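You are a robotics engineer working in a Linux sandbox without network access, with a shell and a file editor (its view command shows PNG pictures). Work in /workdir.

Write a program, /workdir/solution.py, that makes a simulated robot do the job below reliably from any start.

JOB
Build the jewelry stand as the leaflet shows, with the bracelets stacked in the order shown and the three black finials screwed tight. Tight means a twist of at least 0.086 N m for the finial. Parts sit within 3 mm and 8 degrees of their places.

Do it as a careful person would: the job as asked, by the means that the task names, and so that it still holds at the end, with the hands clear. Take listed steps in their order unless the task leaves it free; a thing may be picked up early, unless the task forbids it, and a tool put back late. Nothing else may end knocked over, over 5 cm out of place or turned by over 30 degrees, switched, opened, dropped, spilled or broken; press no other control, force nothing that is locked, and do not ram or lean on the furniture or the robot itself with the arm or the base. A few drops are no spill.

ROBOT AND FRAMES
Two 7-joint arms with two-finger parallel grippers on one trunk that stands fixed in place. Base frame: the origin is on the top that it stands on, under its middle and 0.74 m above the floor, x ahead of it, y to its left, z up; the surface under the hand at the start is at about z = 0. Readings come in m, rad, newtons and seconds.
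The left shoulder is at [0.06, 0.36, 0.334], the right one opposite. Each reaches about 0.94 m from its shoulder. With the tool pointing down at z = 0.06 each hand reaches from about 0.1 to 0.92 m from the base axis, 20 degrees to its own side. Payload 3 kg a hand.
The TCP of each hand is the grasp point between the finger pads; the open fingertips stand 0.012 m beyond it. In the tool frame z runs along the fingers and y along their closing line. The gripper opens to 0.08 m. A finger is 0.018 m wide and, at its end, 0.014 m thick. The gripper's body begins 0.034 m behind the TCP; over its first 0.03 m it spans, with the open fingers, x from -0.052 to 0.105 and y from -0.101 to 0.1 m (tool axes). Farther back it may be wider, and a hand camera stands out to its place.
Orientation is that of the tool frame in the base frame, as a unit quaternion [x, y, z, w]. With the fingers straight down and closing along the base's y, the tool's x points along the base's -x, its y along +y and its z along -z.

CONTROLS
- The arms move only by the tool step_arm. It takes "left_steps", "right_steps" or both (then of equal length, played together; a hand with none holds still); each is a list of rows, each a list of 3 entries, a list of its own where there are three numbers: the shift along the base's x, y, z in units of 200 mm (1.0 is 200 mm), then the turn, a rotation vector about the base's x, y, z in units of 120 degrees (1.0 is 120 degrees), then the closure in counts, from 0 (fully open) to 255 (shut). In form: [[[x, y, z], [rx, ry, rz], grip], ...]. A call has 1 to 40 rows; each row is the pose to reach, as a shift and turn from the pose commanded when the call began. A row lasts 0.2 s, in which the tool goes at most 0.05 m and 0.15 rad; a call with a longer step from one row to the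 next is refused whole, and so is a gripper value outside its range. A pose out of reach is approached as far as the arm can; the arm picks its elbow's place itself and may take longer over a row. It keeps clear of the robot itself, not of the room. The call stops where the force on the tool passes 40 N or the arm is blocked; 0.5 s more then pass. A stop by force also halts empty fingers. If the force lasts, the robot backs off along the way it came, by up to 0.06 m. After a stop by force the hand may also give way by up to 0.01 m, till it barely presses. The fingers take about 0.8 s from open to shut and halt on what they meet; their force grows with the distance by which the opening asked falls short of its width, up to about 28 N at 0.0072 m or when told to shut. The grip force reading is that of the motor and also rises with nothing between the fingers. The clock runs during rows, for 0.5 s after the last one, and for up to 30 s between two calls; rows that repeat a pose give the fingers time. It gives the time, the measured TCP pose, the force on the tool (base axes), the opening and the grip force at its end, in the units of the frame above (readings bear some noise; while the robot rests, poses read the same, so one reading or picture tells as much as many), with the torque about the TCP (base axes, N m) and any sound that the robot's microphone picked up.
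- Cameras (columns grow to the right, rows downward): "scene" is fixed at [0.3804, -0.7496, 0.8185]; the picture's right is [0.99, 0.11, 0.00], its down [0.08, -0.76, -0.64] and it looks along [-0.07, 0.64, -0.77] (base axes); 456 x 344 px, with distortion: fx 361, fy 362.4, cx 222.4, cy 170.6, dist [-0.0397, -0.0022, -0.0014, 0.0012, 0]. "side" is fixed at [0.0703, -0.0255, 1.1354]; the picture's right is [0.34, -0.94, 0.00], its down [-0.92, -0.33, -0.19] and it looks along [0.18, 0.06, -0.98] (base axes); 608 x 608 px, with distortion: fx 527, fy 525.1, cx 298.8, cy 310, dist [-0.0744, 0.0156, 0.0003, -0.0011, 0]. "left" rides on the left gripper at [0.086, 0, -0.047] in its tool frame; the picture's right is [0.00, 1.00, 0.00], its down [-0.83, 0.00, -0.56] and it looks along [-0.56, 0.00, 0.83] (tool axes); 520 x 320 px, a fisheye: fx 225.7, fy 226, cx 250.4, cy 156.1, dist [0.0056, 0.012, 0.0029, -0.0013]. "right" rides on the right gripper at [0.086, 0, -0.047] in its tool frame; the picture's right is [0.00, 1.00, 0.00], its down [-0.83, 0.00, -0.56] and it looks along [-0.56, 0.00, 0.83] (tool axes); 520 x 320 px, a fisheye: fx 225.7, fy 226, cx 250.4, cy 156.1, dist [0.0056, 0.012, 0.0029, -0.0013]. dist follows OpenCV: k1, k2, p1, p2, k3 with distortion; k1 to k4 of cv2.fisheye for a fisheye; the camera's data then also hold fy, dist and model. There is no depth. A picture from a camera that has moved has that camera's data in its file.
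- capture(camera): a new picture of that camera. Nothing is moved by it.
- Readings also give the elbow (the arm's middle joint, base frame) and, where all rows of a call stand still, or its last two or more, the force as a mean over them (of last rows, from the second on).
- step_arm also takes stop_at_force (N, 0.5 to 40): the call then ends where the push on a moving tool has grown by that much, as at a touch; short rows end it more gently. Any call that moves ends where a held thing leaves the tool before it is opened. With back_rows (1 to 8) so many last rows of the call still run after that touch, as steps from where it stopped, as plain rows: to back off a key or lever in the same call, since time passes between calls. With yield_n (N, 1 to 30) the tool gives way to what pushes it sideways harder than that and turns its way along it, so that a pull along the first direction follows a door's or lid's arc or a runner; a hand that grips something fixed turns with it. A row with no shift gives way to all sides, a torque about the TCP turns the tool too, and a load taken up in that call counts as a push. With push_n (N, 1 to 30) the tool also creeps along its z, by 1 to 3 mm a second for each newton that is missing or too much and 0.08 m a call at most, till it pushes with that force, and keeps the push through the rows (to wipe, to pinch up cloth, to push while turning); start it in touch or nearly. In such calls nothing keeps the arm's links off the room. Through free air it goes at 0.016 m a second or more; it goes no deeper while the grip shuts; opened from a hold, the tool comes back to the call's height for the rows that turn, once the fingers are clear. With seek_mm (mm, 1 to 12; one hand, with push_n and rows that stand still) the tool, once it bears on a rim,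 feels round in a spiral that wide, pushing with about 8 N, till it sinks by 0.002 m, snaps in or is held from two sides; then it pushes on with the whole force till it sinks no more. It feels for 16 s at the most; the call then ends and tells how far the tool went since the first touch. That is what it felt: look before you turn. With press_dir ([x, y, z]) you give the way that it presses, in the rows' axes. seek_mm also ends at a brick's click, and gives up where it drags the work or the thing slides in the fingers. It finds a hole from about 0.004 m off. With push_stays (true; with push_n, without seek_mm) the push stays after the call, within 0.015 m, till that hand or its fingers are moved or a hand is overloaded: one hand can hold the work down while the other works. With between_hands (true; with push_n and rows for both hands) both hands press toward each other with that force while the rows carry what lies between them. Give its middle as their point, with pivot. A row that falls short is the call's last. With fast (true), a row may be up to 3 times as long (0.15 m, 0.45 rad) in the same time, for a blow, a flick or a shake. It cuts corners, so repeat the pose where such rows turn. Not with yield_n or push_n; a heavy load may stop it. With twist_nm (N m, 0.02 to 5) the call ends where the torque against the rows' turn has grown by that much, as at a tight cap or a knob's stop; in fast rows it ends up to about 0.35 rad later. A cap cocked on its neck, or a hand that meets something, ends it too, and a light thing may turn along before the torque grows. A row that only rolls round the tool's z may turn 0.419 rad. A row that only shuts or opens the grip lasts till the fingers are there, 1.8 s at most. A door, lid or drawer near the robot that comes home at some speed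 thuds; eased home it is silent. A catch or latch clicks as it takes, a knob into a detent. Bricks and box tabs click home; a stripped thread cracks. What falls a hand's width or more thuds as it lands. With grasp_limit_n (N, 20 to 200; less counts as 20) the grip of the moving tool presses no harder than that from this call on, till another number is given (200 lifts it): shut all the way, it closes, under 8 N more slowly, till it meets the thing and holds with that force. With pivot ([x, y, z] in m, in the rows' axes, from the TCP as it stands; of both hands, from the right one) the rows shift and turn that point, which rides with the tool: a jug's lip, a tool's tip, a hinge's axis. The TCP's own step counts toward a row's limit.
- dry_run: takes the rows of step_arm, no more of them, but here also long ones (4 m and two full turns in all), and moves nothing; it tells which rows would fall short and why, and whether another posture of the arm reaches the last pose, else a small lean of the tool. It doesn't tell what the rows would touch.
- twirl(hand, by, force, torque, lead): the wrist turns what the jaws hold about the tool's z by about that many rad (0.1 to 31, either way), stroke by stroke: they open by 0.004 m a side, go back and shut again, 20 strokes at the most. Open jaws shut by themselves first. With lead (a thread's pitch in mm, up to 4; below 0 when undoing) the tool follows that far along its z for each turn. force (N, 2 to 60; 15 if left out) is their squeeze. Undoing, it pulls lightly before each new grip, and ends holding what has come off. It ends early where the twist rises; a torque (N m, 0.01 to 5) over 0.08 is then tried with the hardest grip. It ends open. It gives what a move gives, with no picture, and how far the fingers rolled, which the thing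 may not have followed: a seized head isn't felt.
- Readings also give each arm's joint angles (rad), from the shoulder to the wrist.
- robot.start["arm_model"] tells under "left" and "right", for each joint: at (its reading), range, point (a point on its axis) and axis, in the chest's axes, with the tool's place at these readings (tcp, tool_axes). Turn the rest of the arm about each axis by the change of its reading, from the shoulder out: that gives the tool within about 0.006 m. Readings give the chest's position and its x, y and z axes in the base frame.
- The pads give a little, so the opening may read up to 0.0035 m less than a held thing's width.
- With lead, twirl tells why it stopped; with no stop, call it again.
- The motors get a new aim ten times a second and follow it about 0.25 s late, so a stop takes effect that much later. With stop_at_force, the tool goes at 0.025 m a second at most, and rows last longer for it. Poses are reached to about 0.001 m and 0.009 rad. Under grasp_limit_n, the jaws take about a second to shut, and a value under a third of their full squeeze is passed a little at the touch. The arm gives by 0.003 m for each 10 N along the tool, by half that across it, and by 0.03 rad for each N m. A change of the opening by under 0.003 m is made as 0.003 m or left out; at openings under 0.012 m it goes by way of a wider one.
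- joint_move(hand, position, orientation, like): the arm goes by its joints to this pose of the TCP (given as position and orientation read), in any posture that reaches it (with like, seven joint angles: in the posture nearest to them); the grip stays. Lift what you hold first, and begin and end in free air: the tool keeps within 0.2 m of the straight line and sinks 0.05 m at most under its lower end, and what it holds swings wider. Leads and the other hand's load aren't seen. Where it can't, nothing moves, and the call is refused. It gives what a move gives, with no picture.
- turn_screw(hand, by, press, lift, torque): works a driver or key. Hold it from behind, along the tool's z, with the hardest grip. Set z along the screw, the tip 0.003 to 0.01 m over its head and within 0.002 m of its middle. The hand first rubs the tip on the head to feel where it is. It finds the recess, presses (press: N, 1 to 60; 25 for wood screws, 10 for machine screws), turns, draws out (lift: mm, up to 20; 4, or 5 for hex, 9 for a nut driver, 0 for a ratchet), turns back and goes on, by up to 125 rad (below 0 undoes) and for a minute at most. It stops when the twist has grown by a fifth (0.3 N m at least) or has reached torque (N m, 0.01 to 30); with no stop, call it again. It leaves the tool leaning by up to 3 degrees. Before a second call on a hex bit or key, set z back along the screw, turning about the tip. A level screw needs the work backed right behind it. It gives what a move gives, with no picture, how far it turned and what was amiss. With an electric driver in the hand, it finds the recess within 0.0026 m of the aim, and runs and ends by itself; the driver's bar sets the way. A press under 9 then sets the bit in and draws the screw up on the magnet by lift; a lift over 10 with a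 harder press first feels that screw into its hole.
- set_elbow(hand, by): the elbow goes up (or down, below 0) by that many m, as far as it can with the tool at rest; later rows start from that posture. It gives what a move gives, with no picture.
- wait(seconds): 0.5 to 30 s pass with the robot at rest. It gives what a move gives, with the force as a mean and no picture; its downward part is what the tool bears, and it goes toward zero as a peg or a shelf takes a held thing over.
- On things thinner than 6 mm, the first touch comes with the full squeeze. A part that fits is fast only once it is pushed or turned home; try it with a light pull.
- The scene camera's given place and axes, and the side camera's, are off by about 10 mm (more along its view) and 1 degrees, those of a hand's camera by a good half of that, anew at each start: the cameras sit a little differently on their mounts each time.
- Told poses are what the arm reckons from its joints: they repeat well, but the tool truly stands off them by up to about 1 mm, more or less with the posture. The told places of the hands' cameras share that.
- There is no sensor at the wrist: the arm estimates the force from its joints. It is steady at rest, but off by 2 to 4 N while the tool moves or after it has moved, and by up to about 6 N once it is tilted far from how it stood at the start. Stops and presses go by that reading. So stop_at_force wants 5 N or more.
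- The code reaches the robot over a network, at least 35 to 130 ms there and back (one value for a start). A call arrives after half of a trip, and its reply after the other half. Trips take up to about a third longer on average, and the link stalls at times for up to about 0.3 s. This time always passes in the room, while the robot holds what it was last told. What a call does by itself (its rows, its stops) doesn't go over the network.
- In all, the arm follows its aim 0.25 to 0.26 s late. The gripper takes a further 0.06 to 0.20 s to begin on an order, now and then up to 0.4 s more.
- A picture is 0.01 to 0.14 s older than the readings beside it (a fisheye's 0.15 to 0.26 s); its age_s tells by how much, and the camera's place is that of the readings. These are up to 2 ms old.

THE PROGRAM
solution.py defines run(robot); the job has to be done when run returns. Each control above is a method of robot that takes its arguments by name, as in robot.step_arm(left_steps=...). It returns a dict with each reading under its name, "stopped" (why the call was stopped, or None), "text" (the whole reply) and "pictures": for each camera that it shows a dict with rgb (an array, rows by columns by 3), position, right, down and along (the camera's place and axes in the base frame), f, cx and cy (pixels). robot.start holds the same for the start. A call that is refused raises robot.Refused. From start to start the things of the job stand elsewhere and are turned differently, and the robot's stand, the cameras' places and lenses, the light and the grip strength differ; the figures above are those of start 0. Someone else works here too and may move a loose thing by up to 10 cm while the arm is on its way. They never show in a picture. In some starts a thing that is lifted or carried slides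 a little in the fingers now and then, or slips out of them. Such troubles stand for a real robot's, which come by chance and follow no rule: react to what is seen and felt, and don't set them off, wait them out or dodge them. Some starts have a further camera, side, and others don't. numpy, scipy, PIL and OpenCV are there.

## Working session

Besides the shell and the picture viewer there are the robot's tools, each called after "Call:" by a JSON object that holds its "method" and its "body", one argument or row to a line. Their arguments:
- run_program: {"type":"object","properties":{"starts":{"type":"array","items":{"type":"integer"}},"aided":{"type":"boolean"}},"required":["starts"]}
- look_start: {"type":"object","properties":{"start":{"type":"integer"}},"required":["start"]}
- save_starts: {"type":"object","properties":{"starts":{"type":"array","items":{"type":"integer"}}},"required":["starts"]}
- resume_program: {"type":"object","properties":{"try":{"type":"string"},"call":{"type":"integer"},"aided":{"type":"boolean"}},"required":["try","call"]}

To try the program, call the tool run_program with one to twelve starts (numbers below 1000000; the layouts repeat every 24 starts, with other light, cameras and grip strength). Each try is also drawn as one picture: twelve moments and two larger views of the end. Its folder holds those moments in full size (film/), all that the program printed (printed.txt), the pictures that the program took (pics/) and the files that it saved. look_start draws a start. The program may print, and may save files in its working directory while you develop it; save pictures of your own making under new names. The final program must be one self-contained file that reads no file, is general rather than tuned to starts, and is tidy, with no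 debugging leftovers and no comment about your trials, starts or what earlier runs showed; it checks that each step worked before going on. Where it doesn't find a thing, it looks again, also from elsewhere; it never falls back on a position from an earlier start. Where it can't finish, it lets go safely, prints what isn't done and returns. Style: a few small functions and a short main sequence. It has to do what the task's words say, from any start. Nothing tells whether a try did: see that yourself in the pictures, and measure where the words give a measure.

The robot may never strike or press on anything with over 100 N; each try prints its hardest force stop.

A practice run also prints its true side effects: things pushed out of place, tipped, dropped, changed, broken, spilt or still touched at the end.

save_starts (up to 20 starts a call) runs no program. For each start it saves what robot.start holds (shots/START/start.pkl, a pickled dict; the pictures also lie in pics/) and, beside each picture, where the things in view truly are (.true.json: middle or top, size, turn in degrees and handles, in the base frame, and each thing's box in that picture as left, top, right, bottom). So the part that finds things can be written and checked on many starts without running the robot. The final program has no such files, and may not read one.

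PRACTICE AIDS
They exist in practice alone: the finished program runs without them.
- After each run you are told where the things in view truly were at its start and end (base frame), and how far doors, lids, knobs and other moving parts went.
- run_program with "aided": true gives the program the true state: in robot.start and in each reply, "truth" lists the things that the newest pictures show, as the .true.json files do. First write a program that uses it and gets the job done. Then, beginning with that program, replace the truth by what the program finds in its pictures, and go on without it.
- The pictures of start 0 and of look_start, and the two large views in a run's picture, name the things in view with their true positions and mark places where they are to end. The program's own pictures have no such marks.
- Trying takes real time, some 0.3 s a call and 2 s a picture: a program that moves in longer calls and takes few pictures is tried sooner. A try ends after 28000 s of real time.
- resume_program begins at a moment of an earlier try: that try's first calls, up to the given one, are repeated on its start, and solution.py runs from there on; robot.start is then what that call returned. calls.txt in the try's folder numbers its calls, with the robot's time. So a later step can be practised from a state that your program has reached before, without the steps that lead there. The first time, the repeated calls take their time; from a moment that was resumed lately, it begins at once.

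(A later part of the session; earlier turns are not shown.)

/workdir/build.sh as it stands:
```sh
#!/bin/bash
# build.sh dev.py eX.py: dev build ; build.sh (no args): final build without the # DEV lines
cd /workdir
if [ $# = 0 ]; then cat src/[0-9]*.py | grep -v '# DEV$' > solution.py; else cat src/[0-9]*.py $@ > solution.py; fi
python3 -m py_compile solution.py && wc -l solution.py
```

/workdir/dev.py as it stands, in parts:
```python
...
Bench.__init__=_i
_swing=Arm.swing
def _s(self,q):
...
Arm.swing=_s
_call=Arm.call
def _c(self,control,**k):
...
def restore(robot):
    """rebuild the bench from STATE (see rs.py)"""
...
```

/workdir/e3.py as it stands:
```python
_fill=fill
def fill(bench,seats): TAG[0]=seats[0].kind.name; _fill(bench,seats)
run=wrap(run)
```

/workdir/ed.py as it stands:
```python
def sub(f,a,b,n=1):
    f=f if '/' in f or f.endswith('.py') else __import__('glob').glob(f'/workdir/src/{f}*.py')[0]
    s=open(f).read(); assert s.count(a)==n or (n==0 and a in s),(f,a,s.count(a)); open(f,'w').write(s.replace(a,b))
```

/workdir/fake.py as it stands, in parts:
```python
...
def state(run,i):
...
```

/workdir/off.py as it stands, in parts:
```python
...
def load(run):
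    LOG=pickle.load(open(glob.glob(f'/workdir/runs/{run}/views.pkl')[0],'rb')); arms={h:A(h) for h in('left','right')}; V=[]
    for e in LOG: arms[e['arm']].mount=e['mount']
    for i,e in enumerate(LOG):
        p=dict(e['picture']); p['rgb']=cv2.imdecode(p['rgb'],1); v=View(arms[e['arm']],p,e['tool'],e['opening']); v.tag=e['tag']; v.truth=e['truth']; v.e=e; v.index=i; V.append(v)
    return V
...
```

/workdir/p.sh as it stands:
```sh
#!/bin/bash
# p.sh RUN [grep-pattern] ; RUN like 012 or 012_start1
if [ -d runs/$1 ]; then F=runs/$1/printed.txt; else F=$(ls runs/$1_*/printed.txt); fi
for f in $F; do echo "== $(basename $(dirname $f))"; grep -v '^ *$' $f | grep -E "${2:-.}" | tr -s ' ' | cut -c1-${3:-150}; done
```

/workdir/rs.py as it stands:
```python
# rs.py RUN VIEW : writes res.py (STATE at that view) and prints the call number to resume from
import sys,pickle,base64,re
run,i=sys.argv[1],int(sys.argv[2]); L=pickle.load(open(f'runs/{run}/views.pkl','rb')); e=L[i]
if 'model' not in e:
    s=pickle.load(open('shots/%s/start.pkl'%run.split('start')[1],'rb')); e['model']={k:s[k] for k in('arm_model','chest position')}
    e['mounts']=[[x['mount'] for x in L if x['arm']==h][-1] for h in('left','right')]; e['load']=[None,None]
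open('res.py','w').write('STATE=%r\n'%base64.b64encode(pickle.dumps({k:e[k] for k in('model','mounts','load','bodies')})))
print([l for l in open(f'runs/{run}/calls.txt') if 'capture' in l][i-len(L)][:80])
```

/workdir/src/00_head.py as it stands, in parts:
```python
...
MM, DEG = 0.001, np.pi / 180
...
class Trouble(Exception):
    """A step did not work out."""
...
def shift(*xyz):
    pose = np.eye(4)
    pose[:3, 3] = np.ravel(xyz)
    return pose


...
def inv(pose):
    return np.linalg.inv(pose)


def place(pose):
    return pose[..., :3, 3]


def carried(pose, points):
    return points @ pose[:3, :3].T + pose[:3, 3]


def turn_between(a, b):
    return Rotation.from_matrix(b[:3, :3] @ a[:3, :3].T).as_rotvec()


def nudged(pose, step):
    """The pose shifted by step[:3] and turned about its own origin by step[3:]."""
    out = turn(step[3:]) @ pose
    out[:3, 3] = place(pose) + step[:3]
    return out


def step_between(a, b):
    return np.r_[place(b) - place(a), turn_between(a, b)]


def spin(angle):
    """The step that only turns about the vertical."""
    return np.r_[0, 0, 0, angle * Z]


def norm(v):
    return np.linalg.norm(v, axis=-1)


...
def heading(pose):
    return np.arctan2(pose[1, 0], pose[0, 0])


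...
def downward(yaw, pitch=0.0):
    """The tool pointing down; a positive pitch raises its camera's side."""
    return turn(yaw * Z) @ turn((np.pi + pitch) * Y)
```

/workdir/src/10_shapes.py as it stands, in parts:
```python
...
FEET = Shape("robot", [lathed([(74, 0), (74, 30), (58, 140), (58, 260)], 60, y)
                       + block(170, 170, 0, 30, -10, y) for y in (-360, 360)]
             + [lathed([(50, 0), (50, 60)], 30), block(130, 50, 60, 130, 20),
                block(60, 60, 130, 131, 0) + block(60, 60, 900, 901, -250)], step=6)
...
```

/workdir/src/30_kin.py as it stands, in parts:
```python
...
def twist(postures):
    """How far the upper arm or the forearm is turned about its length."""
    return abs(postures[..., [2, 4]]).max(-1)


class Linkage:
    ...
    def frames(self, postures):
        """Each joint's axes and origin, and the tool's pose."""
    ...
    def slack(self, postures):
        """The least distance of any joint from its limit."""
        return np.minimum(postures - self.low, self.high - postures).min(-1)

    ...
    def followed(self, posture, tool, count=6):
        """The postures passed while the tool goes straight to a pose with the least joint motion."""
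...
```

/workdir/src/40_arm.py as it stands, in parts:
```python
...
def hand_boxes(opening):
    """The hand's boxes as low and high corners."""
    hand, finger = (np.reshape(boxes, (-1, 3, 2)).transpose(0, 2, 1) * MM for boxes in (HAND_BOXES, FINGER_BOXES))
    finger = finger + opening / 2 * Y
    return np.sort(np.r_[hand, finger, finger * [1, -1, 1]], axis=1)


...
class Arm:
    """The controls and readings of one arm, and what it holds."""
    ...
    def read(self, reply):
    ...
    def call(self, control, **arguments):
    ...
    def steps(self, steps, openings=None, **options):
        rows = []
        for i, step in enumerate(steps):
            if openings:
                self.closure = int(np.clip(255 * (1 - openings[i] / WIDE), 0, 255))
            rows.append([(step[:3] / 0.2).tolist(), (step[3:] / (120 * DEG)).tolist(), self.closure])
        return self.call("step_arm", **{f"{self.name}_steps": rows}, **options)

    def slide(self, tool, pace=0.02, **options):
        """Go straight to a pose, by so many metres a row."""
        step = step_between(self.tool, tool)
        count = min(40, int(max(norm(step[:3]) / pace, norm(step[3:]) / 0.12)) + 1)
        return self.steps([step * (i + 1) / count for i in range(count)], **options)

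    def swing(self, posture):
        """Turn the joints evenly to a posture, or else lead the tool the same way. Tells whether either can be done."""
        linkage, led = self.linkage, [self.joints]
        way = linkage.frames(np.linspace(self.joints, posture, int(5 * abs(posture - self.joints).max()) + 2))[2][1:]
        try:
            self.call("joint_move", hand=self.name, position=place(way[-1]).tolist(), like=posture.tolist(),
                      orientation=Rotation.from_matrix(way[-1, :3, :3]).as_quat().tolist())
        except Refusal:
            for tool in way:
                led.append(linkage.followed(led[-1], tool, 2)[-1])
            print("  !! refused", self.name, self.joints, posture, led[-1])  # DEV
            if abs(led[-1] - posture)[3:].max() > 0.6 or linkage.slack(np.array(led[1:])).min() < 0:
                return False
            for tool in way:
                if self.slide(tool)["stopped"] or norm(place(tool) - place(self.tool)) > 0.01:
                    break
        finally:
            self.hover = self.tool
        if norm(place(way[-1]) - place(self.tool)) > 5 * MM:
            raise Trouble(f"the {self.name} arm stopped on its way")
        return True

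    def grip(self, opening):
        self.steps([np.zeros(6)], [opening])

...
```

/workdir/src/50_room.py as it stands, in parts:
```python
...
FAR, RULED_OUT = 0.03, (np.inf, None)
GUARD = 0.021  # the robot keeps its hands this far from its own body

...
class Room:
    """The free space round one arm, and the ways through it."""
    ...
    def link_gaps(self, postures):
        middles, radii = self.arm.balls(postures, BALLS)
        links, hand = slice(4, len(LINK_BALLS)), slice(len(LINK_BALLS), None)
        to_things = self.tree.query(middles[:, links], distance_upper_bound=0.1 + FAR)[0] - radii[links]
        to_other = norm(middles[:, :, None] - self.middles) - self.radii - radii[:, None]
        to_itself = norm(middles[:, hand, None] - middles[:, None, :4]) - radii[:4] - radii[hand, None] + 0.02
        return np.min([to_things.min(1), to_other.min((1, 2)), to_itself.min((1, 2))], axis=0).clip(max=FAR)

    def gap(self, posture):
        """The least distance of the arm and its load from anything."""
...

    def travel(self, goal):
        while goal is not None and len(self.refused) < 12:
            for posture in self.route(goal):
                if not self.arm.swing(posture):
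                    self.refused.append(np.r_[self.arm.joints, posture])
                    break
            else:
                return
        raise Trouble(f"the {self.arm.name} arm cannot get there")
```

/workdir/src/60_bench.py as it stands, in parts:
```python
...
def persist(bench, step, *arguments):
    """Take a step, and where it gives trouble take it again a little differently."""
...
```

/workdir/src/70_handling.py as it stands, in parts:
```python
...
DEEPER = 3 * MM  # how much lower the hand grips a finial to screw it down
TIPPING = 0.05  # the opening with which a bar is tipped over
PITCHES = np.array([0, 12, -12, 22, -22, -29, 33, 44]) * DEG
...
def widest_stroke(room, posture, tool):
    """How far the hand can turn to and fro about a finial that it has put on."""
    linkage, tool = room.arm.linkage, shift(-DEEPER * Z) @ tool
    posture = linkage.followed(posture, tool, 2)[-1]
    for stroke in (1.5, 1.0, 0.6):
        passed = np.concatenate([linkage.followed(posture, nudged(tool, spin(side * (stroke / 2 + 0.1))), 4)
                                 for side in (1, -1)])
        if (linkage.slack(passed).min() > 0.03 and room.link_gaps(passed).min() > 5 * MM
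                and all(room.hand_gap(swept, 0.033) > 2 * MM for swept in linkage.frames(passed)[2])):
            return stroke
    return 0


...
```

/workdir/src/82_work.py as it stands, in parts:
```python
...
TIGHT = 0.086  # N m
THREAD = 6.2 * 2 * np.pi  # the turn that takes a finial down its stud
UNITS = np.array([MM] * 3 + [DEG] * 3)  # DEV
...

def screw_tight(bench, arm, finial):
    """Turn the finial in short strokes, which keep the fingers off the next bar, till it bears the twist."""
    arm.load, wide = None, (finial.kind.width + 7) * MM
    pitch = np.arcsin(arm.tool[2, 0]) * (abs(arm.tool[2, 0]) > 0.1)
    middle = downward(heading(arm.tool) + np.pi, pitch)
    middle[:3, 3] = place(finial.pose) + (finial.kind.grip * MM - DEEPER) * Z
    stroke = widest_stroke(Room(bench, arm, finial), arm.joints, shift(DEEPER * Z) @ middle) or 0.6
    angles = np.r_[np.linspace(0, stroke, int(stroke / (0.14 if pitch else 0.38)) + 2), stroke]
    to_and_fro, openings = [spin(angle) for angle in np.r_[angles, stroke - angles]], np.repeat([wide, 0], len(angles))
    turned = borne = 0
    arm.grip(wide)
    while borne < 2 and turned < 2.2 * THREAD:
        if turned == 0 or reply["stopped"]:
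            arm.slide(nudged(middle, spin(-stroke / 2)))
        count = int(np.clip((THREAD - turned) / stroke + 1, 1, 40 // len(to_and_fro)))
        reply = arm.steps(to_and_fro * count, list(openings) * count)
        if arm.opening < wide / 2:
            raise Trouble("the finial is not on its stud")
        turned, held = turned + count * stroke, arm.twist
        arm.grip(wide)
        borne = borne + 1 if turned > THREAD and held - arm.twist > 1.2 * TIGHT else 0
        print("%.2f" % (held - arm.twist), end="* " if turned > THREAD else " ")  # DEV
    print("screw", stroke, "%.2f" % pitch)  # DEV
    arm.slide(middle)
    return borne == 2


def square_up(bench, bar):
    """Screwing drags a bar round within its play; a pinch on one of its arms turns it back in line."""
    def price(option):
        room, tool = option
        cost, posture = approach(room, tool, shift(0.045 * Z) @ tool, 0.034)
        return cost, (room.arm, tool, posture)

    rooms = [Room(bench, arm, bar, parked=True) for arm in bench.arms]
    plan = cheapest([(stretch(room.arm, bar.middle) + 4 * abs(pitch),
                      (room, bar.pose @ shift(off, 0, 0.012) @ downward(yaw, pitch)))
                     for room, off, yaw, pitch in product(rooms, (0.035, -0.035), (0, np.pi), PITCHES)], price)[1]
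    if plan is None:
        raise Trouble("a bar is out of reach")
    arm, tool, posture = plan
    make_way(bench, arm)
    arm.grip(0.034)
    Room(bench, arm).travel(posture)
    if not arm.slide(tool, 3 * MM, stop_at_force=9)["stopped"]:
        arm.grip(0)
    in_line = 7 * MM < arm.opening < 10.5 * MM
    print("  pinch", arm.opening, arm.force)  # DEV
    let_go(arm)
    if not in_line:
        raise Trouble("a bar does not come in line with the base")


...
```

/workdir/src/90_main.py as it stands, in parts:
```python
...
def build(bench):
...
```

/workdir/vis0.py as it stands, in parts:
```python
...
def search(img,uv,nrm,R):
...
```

```bash
cd /workdir && cat > t6.py <<'E'
from fake import *
import re
np.set_printoptions(precision=0)
P=FEET.skin; P=P[abs(P[:,1])>.2]
def near(tool,opening):
    p=carried(inv(tool),P); D=np.array([norm(np.maximum(lo-p,p-hi).clip(0)) for lo,hi in hand_boxes(opening)]); k,j=np.unravel_index(D.argmin(),D.shape); return D.min(),k,P[j],p[j]
rows=[]
for d in sorted(glob.glob('runs/01[6-9]_*')+glob.glob('runs/02[0-4]_*')):
    run=d.split('/')[1]
    try: Lg=pickle.load(open(d+'/views.pkl','rb'))
    except: continue
    for i,e in enumerate(Lg):
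        g,k,p,q=near(e['tool'],e['opening'])
        if g<.042: rows.append((round(g*1000),run,i,'own' if (p[1]>0)==(e['arm']=='left') else 'OTHER',k,p*1000,q*1000))
for r in sorted(rows,key=lambda r:r[0])[:45]: print(*r)
E
python3 t6.py
```

```text
29 021_start10 120 OTHER 1 [ 115. -319.  110.] [-38. 132. -36.]
29 021_start10 121 OTHER 1 [ 115. -319.  110.] [-39. 133. -36.]
31 021_start7 160 OTHER 1 [ 108. -312.  110.] [ -54. -128.  -36.]
32 021_start7 161 OTHER 1 [ 108. -312.  110.] [ -55. -128.  -36.]
32 024_start47 153 OTHER 1 [ 116. -322.  122.] [ -8. 137. -46.]
33 024_start38 48 OTHER 1 [ 122. -334.  122.] [  65. -109.  -33.]
33 024_start38 49 OTHER 1 [ 122. -334.  122.] [  65. -108.  -33.]
34 019_start3 77 OTHER 1 [ 126. -346.  122.] [  63. -111.  -28.]
34 019_start3 78 OTHER 1 [ 126. -346.  122.] [  63. -112.  -28.]
34 020_start15 125 OTHER 1 [113. 319. 122.] [ -40. -138.  -44.]
34 020_start15 126 OTHER 1 [113. 319. 122.] [ -39. -138.  -43.]
35 019_start6 61 OTHER 2 [  78. -288.  122.] [-86.  10. -28.]
35 020_start6 60 OTHER 2 [  78. -288.  122.] [-86.  11. -29.]
36 019_start6 60 OTHER 2 [  78. -288.  122.] [-87.  10. -28.]
36 020_start6 61 OTHER 2 [  78. -288.  122.] [-87.  11. -28.]
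37 024_start47 148 OTHER 1 [ 126. -346.  122.] [-42. 140. -34.]
38 024_start47 137 own 1 [127. 347. 110.] [  31. -142.  -36.]
38 024_start47 138 own 1 [127. 347. 110.] [  31. -143.  -35.]
39 021_start7 134 OTHER 1 [ 114. -324.  157.] [ -52. -139. -103.]
39 024_start37 48 OTHER 1 [  78. -288.  122.] [  19. -144.  -43.]
39 024_start37 49 OTHER 1 [  78. -288.  122.] [  17. -144.  -43.]
39 024_start43 69 OTHER 2 [ 106. -311.  122.] [-90.  -1. -28.]
39 024_start43 70 OTHER 2 [ 106. -311.  122.] [-90.  -1. -28.]
40 021_start7 75 OTHER 2 [  61. -287.  135.] [-93. -20. -33.]
40 021_start9 60 OTHER 5 [ 122. -334.  134.] [156. -21. -52.]
40 021_start9 61 OTHER 5 [ 122. -334.  134.] [156. -21. -52.]
40 023_start19 93 OTHER 1 [124. 355. 168.] [ 62. 127. -25.]
40 024_start37 123 own 9 [127. 383.  64.] [28. 74. 41.]
40 024_start37 134 own 9 [127. 383.  76.] [34. 76. 34.]
40 024_start43 60 OTHER 2 [  78. -288.  122.] [-91.  -6. -28.]
41 019_start3 252 OTHER 1 [  88. -297.  145.] [ -57. -137.  -31.]
41 024_start38 95 OTHER 1 [  88. -297.  145.] [ -52. -139.  -30.]
41 024_start45 48 OTHER 5 [  78. -289.  134.] [121. -61. -53.]
41 024_start45 49 OTHER 5 [  78. -289.  134.] [121. -60. -54.]
42 023_start14 134 own 9 [129. 374.  76.] [30. 80. 37.]
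42 024_start32 62 OTHER 1 [118. 337. 191.] [-57. 139. -39.]
```

```bash
cd /workdir && python3 - <<'E'
from ed import sub
s=open('src/40_arm.py').read()
a=s.index('    def swing(self, posture):'); b=s.index('    def grip(self')
s=s[:a]+'''    def swing(self, posture):
        tool = self.linkage.frames(posture)[2][0]
        self.call("joint_move", hand=self.name, position=place(tool).tolist(), like=posture.tolist(),
                  orientation=Rotation.from_matrix(tool[:3, :3]).as_quat().tolist())

    def is_at(self, tool):
        return norm(step_between(self.tool, tool) / np.repeat([5 * MM, 2 * DEG], 3)) < 1

'''+s[b:]
open('src/40_arm.py','w').write(s)
sub('50','''    def travel(self, goal):''','''    def go(self, posture):
        """Turn the joints evenly to a posture, or else lead the tool the same way. Tells whether either can be done."""
        arm, linkage, led = self.arm, self.arm.linkage, self.arm.joints[None]
        way = linkage.frames(np.linspace(arm.joints, posture, int(5 * abs(posture - arm.joints).max()) + 2))[2][1:]
        try:
            arm.swing(posture)
        except Refusal:
            for tool in way:
                led = np.r_[led, linkage.followed(led[-1], tool, 2)[-1:]]
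            print("  !! refused", arm.name, arm.joints, posture, led[-1])  # DEV
            gaps = self.link_gaps(led)
            if abs(led[-1] - posture)[3:].max() > 0.6 or linkage.slack(led[1:]).min() < 0 or gaps.min() < min(0, gaps[0]):
                return False
            for tool in way:
                if arm.slide(tool)["stopped"] or not arm.is_at(tool):
                    break
        finally:
            arm.hover = arm.tool
        if not arm.is_at(way[-1]):
            print("  !! short", step_between(arm.tool, way[-1]) / UNITS)  # DEV
            raise Trouble(f"the {arm.name} arm stopped on its way")
        return True

    def travel(self, goal):''')
sub('50','if not self.arm.swing(posture):','if not self.go(posture):')
sub('50','GUARD = 0.021','GUARD = 0.032')
s=open('dev.py').read(); a=s.index('_swing=Arm.swing'); b=s.index('_call=Arm.call'); open('dev.py','w').write(s[:a]+s[b:])
E
cat all3.sh; ls /tmp/t3* /tmp/all3* 2>/dev/null
cat > t7.py <<'E'
from fake import *
# how well does my FK agree with the told tool pose
np.set_printoptions(precision=2)
for d in sorted(glob.glob('runs/024_*'))[:4]:
    run=d.split('/')[1]; Lg=pickle.load(open(d+'/views.pkl','rb')); r,b=state(run,-1)
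    E=np.array([step_between(e['tool'],b.arms[e['arm']=='right'].linkage.frames(e['joints'][e['arm']=='right'])[2][0])/UNITS for e in Lg]); print(run,abs(E).max(0))
E
python3 t7.py
```

```text
(timeout 550 python3 t3.py $(seq 0 11) > /tmp/a & timeout 550 python3 t3.py $(seq 12 23) > /tmp/b; wait; cat /tmp/a /tmp/b) 2>&1 | sed -E 's/ (medi|shor|bar|cone|colu|cup|tall)[LR]p-?[12]2( |$)/ /g;s/ (medi|shor|bar|cone)[LR]p-?[12]2( |$)/ /g'
024_start32 [0.95 1.16 0.76 0.16 0.17 0.2 ]
024_start35 [1.09 1.22 1.21 0.15 0.17 0.22]
024_start36 [1.4  0.92 0.97 0.15 0.17 0.2 ]
024_start37 [1.25 1.19 0.89 0.17 0.18 0.2 ]
```

```bash
cd /workdir && cp /tmp/a /tmp/a_old; cp /tmp/b /tmp/b_old; python3 - <<'E'
from ed import sub
sub('40','''        return norm(step_between(self.tool, tool) / np.repeat([5 * MM, 2 * DEG], 3)) < 1''','''        return norm(place(tool - self.tool)) < 6 * MM and norm(turn_between(self.tool, tool)) < 2 * DEG''')
s=open('src/82_work.py').read()
a=s.index('def screw_tight('); b=s.index('def square_up(')
s=s[:a]+'''def ratchet(arm, stroke, count, wide):
    """Turn back open and forth shut, up to so many times, and open. Gives the turn and the twist borne at its end."""
    angles = np.r_[np.linspace(0, stroke, int(stroke / (0.14 if abs(arm.tool[2, 0]) > 0.1 else 0.38)) + 2), stroke]
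    count = int(np.clip(count, 1, 20 // len(angles)))
    stopped = arm.steps([spin(angle) for angle in np.r_[angles, stroke - angles]] * count,
                        list(np.repeat([wide, 0], len(angles))) * count)["stopped"]
    held, empty = arm.twist, arm.opening < wide / 2
    arm.grip(wide)
    if empty and not stopped:
        raise Trouble("the finial is not on its stud")
    return (count - 0.5 * bool(stopped)) * stroke, held - arm.twist


def screw_tight(bench, arm, finial):
    """Turn the finial in strokes that keep the fingers off the next bar, till it has twice borne the twist."""
    arm.load, finial.fallen, wide = None, True, (finial.kind.width + 7) * MM
    middle = downward(heading(arm.tool) + np.pi, np.arcsin(arm.tool[2, 0]) * (abs(arm.tool[2, 0]) > 0.1))
    middle[:3, 3] = place(finial.pose) + (finial.kind.grip * MM - DEEPER) * Z
    stroke = widest_stroke(Room(bench, arm, finial), arm.joints, shift(DEEPER * Z) @ middle) or LAST_STROKE
    start, turned, borne = nudged(middle, spin(-stroke / 2)), 0, 0
    arm.grip(wide)
    while borne < 2 and turned < 1.8 * THREAD:
        if turned == 0 or not arm.is_at(start):
            arm.slide(start)
        whole_strokes = (THREAD - 1.2 - turned) // stroke
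        by, twist_borne = ratchet(arm, stroke if whole_strokes > 0 else LAST_STROKE, whole_strokes, wide)
        turned += by
        borne = borne + 1 if turned > THREAD and twist_borne > 1.2 * TIGHT else 0
        print("%.2f" % twist_borne, end="* " if turned > THREAD else "s " if whole_strokes < 1 else " ")  # DEV
    print("screw", stroke, "%.2f" % np.arcsin(middle[2, 0]))  # DEV
    arm.slide(middle)
    return borne == 2


'''+s[b:]
open('src/82_work.py','w').write(s)
sub('70','for stroke in (1.5, 1.0, 0.6):','for stroke in (1.5, 1.0, LAST_STROKE):')
sub('70','''TIPPING = 0.05''','''LAST_STROKE = 0.6  # in a longer one, a tight finial may roll out from between the pads
TIPPING = 0.05''')
E
bash all3.sh | cut -c1-200
```

```text
0 sim 307 cpu 35 coneLp-29 yellLp-12 tealRp44 barLp22o21[280,-298 l90]Rp-29 barRo25[405,-425 l0]Rp12 finiLp44 finiR[405,-300 l0]R
1 sim 235 cpu 50 red Rp-12 yellLp-12 tealRp44 barRo-47w33[406,-425 l0]R bar !!the left arm cannot get there [187. 342.   9.] load False gap 30.0 finiLp12
2 sim 291 cpu 39 coneLp-29 tealRp22 barLp44[305,-299 l90]Rp22 finiRp-12 finiR[405,-300 l0]R
3 sim 246 cpu 31 red Rp-12 yellRp12 tealRp33 barRo50[405,-299 l0]R
4 sim 254 cpu 75 coneRp19 red Rp-12 yellLp12 tealRp44 barLp33 barLo-49[255,-224 l0]L finiLp33
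5 sim 263 cpu 34 red Rp-12 yellLp-12 tealRp44 barLp44 barRo25[405,-425 l0]R barR[430,-350 l21]Rp12 finiLp12
6 sim 291 cpu 47 red Rp12 yellRp44[380,-200 l0]Rp-12 tealRp22 barLp22 barLo-49[205,-149 l0]L finiL[405,200 l0]R finiLp-29[205,-124 l0]Rp12
7 sim 267 cpu 35 coneLp-29 yellLp-12 tealRp33 barLp12[255,-249 l89]L barLo25[255,-249 l0]L finiLp12
8 sim 270 cpu 62 coneLp33 coluLp33 red Rp-12 yellRp-12 tealLp2[230,-49 l0]Lp33 barLp44o-12 finiLp12
9 sim 246 cpu 32 red Rp12 tealRp44 barRp12o45[405,-424 l0]Rp12 finiLp22 finiLp44
12 sim 277 cpu 38 red Rp22[405,-399 l0]Rp-12 tealLp-29 barRp12w44[405,-400 l17]Rp12 finiLp12 finiR[405,-300 l14]R
13 sim 262 cpu 40 yellRp-29[405,-300 l0]Rp12 barLp22 barLp33o14[256,-224 l35]L finiLp12
14 sim 239 cpu 39 yellRp12 tealRp33 barLp44w37[280,-199 l15]L finiLp12
15 sim 264 cpu 40 red Rp12 yellLp-12 tealRp44 barRw35[430,-350 l25]R barRp44o23[405,-424 l0]Rp12 finiLp33 finiLp-12[380,300 l34]L
16 sim 282 cpu 33 tealRp44 barRo-49[408,-334 l0]R barLp44[282,-206 l89]L finiLp22[258,-184 l6]L
17 sim 242 cpu 31 yellLp12 tealRp-22 barLp-22 finiRp-29
18 sim 286 cpu 41 yellLp12 tealLp12 barLo49[255,-124 l0]L barLp44o17w53[255,-124 l0]L finiLp44[255,-74 l0]R
19 sim 245 cpu 28 yellLp-12 tealLp-29 barLp33 barRo25[405,-299 l0]R finiLp22 finiRp-22
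20 sim 247 cpu 38 yellLp12 tealLp12 barLp-29 finiLp22 finiLp44
21 sim 259 cpu 31 yellLp-12 tealLp12 barLp33 barL[255,-124 l21]L finiLp12
22 sim 235 cpu 28 red Rp-12 tealRp33 barLp44 finiLp22
23 sim 274 cpu 54 yellLp12 tealRp44 barLp-29w34[230,-249 l0]L barLp-29o-31[230,-249 l0]Rp33 finiRp-12
```

```bash
cd /workdir; grep -E '^(1|10|11|23) ' /tmp/a_old /tmp/b_old | cut -c1-330; grep -l "would meet" runs/*/printed.txt; grep -n "guards\|GUARD" src/*.py
```

```text
/tmp/b_old:1 sim 271 cpu 65 red Rp-12 yellLp-12 tealRp33 mediLp22 barRo-47w33[406,-425 l0]R barLp46o31[405,325 l89]L finiLp12
runs/014_start1/printed.txt
runs/024_start47/printed.txt
src/50_room.py:4:GUARD = 0.032  # the robot keeps its hands this far from its own body
src/50_room.py:27:        self.guards = GUARD * (np.arange(self.tree.n) < len(FEET.skin))
src/50_room.py:42:        gap = (apart - np.r_[self.guards[near], self.radii]).min()
```

```bash
cd /workdir && python3 - <<'E'
from ed import sub
sub('50','GUARD = 0.032  # the robot keeps its hands this far from its own body','GUARDS = 0.021, 0.036  # how far the robot keeps a hand from the near and from the far side of its body')
sub('50','''        self.guards = GUARD * (np.arange(self.tree.n) < len(FEET.skin))
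''','''        self.guards = np.zeros(self.tree.n)
        self.guards[:len(FEET.skin)] = np.where(abs(FEET.skin - arm.linkage.shoulder)[:, 1] < 0.5, *GUARDS)
''')
E
(timeout 400 python3 t3.py 1 10 > /tmp/a & timeout 400 python3 t3.py 11 23 > /tmp/b; wait; cat /tmp/a /tmp/b) | cut -c1-250; cat e4.py; python3 rs.py 024_start47 153
```

```text
1 sim 269 cpu 68 red Rp-12 yellLp-12 tealRp33 mediLp22 barRo-47w33[406,-425 l0]R barLp45o25w40[405,325 l89]L finiLp12
10 sim 256 cpu 79 red Rp12 yellRp33[375,-199 l0]Rp12 tealRp33 barLp22 barLp33w50[225,-223 l0]L barLp-11o-57[225,-223 l0]Rp22 finiRp22
11 sim 235 cpu 40 coneRp12 coneRp12 cupRp12 yellRp-29[430,-350 l0]Rp-12 tealRp22 mediLp22 barRp22 finiLp12
23 sim 261 cpu 61 coluRp-12 yellLp12 tealRp44 mediLp22 shorLp22 barLp44 barLp-29o-31[230,-249 l0]Rp33 finiRp-12 finiRp-8
@wrap
def run(robot):
    bench=Bench(robot); arm=bench.arms[0]; out=[]
    arm.slide(shift(.42,.36,.33)@downward(0),.04)
    for i in range(140):
        az=CHANCE.uniform(-1,.5); yaw=az+CHANCE.uniform(-2.6,2.6); pitch=CHANCE.choice(PITCHES); d=np.array([np.cos(az),np.sin(az),0])
        if np.cos(yaw-az)*pitch<0 and i%4: pitch=-pitch
        P=[shift(np.array([.06,.36,z])+r*d)@downward(yaw,pitch) for r,z in [(.36,.25)]+[(r,.025) for r in np.linspace(.33,.10,39)]]
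        rows=[[(s[:3]/.2).tolist(),(s[3:]/(120*DEG)).tolist(),100] for s in (step_between(arm.tool,p) for p in P)]
        r=robot.dry_run(left_steps=rows); out.append((arm.joints,P,r['text'],yaw-az,pitch))
    pickle.dump(out,open('dry.pkl','wb'))
676 995.2 s capture
```

```bash
cd /workdir && cat > e6.py <<'E'
_leaflet=leaflet
def leaflet(bench):
    for seats in _leaflet(bench):
        seats=[s for s in seats if not any(norm(place(p.pose-s.home))<.004 and p.kind is s.kind for p in bench.fitted)]
        if seats: yield seats
def get_bearings(bench):
    print([a.joints for a in bench.arms],[Room(bench,a).gap(a.joints) for a in bench.arms])
    if RECOVER: persist(bench,recover)
RECOVER=True
@wrap
def run(robot):
    bench=restore(robot); build(bench); persist(bench,stand_clear)
E
./build.sh dev.py res.py e6.py
```

```text
1822 solution.py
```

Call:
{"method": "resume_program", "body": {
  "try": "024_start47",
  "call": 682
}}

```text
start 47: the program ran to its end; ended at 1631 s after 383 calls; force stops 0; side effects: none; picture: runs/025_start47/film.png
truly, at the start (base frame, m): marble base middle [0.296, 0.0, 0.026], turned -90.0 degrees; bracelet column middle [0.328, -0.218, 0.042], turned 146.0 degrees; resin bracelet middle [0.206, -0.319, 0.014], turned -180.0 degrees; resin bracelet middle [0.236, -0.215, 0.014], turned -90.0 degrees; resin bracelet middle [0.428, -0.312, 0.014], turned 178.0 degrees; ring cone middle [0.423, 0.074, 0.035], turned -97.0 degrees; ring cone middle [0.416, 0.03, 0.035], turned -90.0 degrees; earring cup middle [0.415, -0.107, 0.015], turned -102.0 degrees; tall brass post middle [0.391, 0.255, 0.111], turned -90.0 degrees; necklace bar middle [0.252, 0.262, 0.015], turned 178.0 degrees; medium brass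 post middle [0.391, 0.31, 0.091], turned -90.0 degrees; necklace bar middle [0.269, 0.388, 0.015], turned 89.0 degrees; short brass post middle [0.391, 0.2, 0.071], turned -90.0 degrees; necklace bar middle [0.151, 0.145, 0.014], turned -173.0 degrees; finial middle [0.195, 0.059, 0.018], turned 82.0 degrees; finial middle [0.151, 0.216, 0.012], turned -173.0 degrees
truly, at the end (base frame, m): marble base middle [0.296, 0.0, 0.026], turned -90.0 degrees; bracelet column middle [0.27, 0.088, 0.06], turned -132.0 degrees; resin bracelet middle [0.272, 0.088, 0.032], turned -92.0 degrees; resin bracelet middle [0.271, 0.088, 0.048], turned 122.0 degrees; resin bracelet middle [0.271, 0.088, 0.064], turned -136.0 degrees; ring cone middle [0.264, -0.036, 0.053], turned -141.0 degrees; ring cone middle [0.264, 0.012, 0.053], turned 179.0 degrees; earring cup middle [0.267, -0.098, 0.027], turned -73.0 degrees; tall brass post middle [0.459, 0.096, 0.074], turned 92.0 degrees; necklace bar middle [0.378, 0.061, 0.021], turned 94.0 degrees; medium brass post middle [0.344, 0.0, 0.109], turned -180.0 degrees; necklace bar middle [0.344, 0.0, 0.183], turned 90.0 degrees; short brass post middle [0.232, -0.26, 0.012], turned 39.0 degrees; necklace bar middle [0.344, -0.066, 0.051], turned -90.0 degrees; finial middle [0.195, 0.059, 0.018], turned 82.0 degrees; finial middle [0.151, 0.216, 0.012], turned -173.0 degrees
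```

```bash
cd /workdir && ./p.sh 025_start47 . 230 | head -70
```

```text
== 025_start47
[array([ 0.21, 1.72, 1.53, 1.77, -1.72, 1.55, -2.14]), array([-0.3 , -0.8 , -0.01, 2.3 , -0.01, 1.5 , 0.01])] [np.float64(-0.020245071740729953), 0.03]
 base gain 0.01 [ 2.71 -1.16 0. -0. -0. 1.35]
 stock bar 0.28 fini 0.50 fini 0.50 fini 0.51
bar right [ 231.92 -251.26 15. ]
 settle v6 fit 0.61 lean 0.2 off flat 0.3 [ 231.95 -251.65 15.1 ]
 hover v10 sure 0.24 pitch 44
 gripped [ 0.24 -0.96 0.42 0.04 0.05 -0.14] [-0.6 0.8 -0.9] 0.0174 True
 carrier fit 0.53 [ 6.08 6.92 -0. ] v12
 peck left -3.9 [0.6 1.5 1.3] [ 0.6 0.55 -3.94 -0.19 -0.05 -0.02]
 ## right step_arm t1084 v14 right joints allow a turn about the tool's z of: [2.618, -3.491] | heard: thud
 carrier fit 0.63 [ 0.03 -1.09 -0. ] v14
 seated v14 sure 0.01 [ 1.01 -2.09 0.18 0.08 0.07 1.05] 
 carrier fit 0.37 [-0.45 -1.39 0. ] v15
 seated v15 sure 0.01 [ 0.21 0.08 0.94 -1.44 0.18 -1.44] 
Trying again: the bar does not sit in its place.
 base gain 0.01 [ 2.64 -0.71 0. -0. 0. 1.38]
 stock bar 0.04 fini 0.51 fini 0.53 fini 0.50
Trying again: no bar is in sight and within reach.
 base gain 0.00 [ 2.16 -1.13 0. -0. 0. 1.15]
 stock fini 0.48 fini 0.51 fini 0.56
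Trying again: no bar is in sight and within reach.
 base gain 0.00 [ 2.86 -0.79 -0. -0. 0. 1.23]
 stock fini 0.53 fini 0.49 fini 0.49
bar left [ 354.57 -151.15 11.45]
 settle v37 fit 0.38 lean 81.2 off flat 24.7 [ 350.98 -148.14 26.32]
 hover v41 sure 0.10 pitch -29
 gripped [ 0.66 -0.63 0.26 0.09 -0.14 0.04] [ 0.5 -1. 2.5] 0.012 False
 set down [ 257.65 -250.64 21.28] lean 81 -0.6620828406909557
bar left [ 257.65 -250.64 21.28]
 settle v44 fit 0.47 lean 26.5 off flat 9.7 [ 262.65 -248.73 19.12]
 hover v48 sure 0.04 pitch 0
 gripped [ 0.07 -0.32 -0.04 -0.26 0.02 -0.06] [-0.7 -0.1 1.1] 0.011 False
 set down [405.2 524.32 13.42] lean 27 1.314240077152449
bar left [405.2 524.32 9. ]
 settle v51 fit 0.40 lean 91.3 off flat 18.2 [408.76 518.82 7.93]
 hover v55 sure 0.09 pitch 0
 gripped [-0.11 -0.04 -0.1 0.05 0.25 -0.01] [-0.6 -0.9 -0.3] 0.0114 False
Trying again: the bar slipped out of the fingers.
 base gain 0.00 [ 2.53 -0.99 -0. -0. 0. 1.37]
 stock fini 0.50 fini 0.51 fini 0.50 bar 0.28
bar left [439.36 489.12 16.2 ]
 settle v63 fit 0.43 lean 96.7 off flat 19.0 [449.68 492.77 7.04]
 hover v67 sure 0.25 pitch 0
 gripped [-0.47 0.11 0.1 -0.32 0.03 0.15] [ 0.1 -1.4 -0.6] 0.0112 False
 set down [ 232.52 -225.09 14.25] lean 97 -0.8553895902386304
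bar left [ 232.52 -225.09 14.25]
 settle v70 fit 0.48 lean 99.0 off flat 19.4 [ 232.68 -224.66 14.83]
 hover v74 sure 0.04 pitch 0
bar left [ 250.68 -224.49 15. ]
 settle v75 fit 0.47 lean 95.8 off flat 19.0 [ 235.85 -224.14 12.08]
 hover v79 sure 0.05 pitch 0
bar left [ 253.85 -223.9 15. ]
 settle v80 fit 0.52 lean 82.4 off flat 16.9 [ 247.22 -223.54 13.73]
 hover v84 sure 0.23 pitch 12
bar left [ 229.23 -223.97 15. ]
 settle v85 fit 0.41 lean 93.8 off flat 18.7 [ 241.46 -224.39 12.83]
 hover v89 sure 0.25 pitch -0
 gripped [ 0.13 0.05 -0.1 0.08 0.08 -0.07] [0. 0. 0.4] 0.0114 False
 set down [ 233.27 -251.13 14.64] lean 94 -0.4950721229942008
Traceback (most recent call last):
 File "solution.py", line 1786, in run
 try: main(robot)
 ~~~~^^^^^^^
 File "solution.py", line 1822, in run
 bench=restore(robot); build(bench); persist(bench,stand_clear)
 ~~~~~^^^^^^^
 File "solution.py", line 1733, in build
 fill(bench, seats)
 ~~~~^^^^^^^^^^^^^^
```

View /workdir/runs/025_start47/film.png

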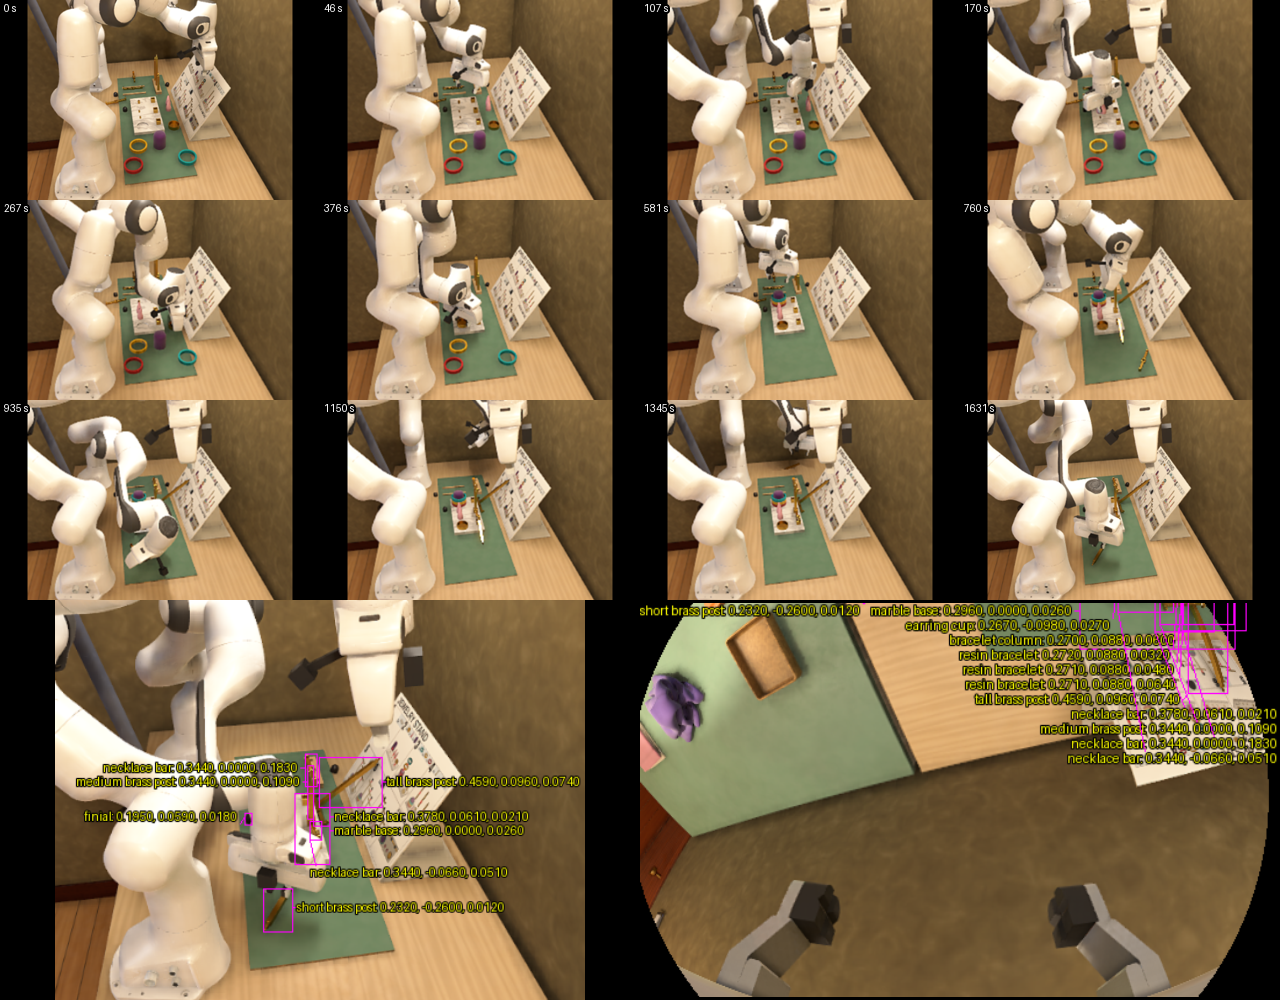

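```bash
cd /workdir && python3 - <<'E'
import glob,re,collections,numpy as np
D=collections.defaultdict(list); C=collections.defaultdict(list)
for f in glob.glob('runs/02[14]_*/printed.txt'):
    k=None
    for l in open(f):
        m=re.match(r'([a-z ]+) (left|right) \[',l)
        if m: k=m[1].split()[-1]
        m=re.search(r'peck left (\S+)',l)
        if m: D[k].append(float(m[1]))
        m=re.search(r'carrier fit (\S+) \[([^\]]*)\]',l)
        if m: C[k].append((float(m[1]),np.linalg.norm(np.array(m[2].split(),float))))
for k,v in D.items(): print(k,len(v),np.sort(v)[:6],np.sort(v)[-6:], '| fit',np.sort([c[0] for c in C[k]])[:5],'off',np.sort([c[1] for c in C[k]])[-4:].round(1))
E
./build.sh dev.py e3.py
```

```text
cone 47 [-2.3  0.1  0.2  0.2  0.3  0.3] [ 9.4  9.4  9.5  9.7 10.2 10.9] | fit [0.47 0.52 0.58 0.63 0.64] off [2.5 2.8 2.9 3. ]
column 23 [0.5 0.5 0.6 0.6 0.7 0.7] [ 1.   1.1  1.2 15.9 17.  17.6] | fit [0.59 0.64 0.64 0.66 0.66] off [1.3 1.5 1.5 1.7]
cup 27 [0.3 0.5 0.6 0.7 0.7 0.9] [5.1 5.5 5.6 5.8 6.6 6.8] | fit [0.59 0.59 0.59 0.62 0.65] off [1.9 1.9 2.2 2.2]
bracelet 60 [-0.8 -0.5 -0.5 -0.5 -0.4 -0.4] [1.7 1.8 1.8 1.9 1.9 2.7] | fit [0.48 0.55 0.55 0.57 0.6 ] off [1.6 1.6 2.1 2.3]
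post 113 [-3.3 -3.  -2.8 -2.3 -2.3 -2.3] [21.2 21.2 21.4 21.6 21.7 21.9] | fit [0.65 0.68 0.69 0.69 0.7 ] off [2.5 2.6 2.6 2.9]
bar 63 [-1.6 -1.4 -1.3 -1.2 -1.2 -1.2] [ 2.   3.1  9.7  9.9 10.  10.1] | fit [0.44 0.45 0.46 0.46 0.46] off [3.2 3.6 3.7 4.8]
finial 155 [-4.5 -4.4 -4.3 -4.3 -4.2 -4.2] [4.7 4.7 4.8 5.3 5.7 5.7] | fit [0.16 0.17 0.25 0.31 0.44] off [2.3 2.3 2.4 4.5]
1812 solution.py
```

```bash
cd /workdir && python3 - <<'E'
from ed import sub
sub('82','if 0 < fit < 0.4 - 0.15 * bench.whim:','if 0 < fit < 0.4 - 0.15 * bench.whim or norm(offset) > 7 * MM:')
E
./build.sh dev.py e3.py
```

```text
1812 solution.py
```

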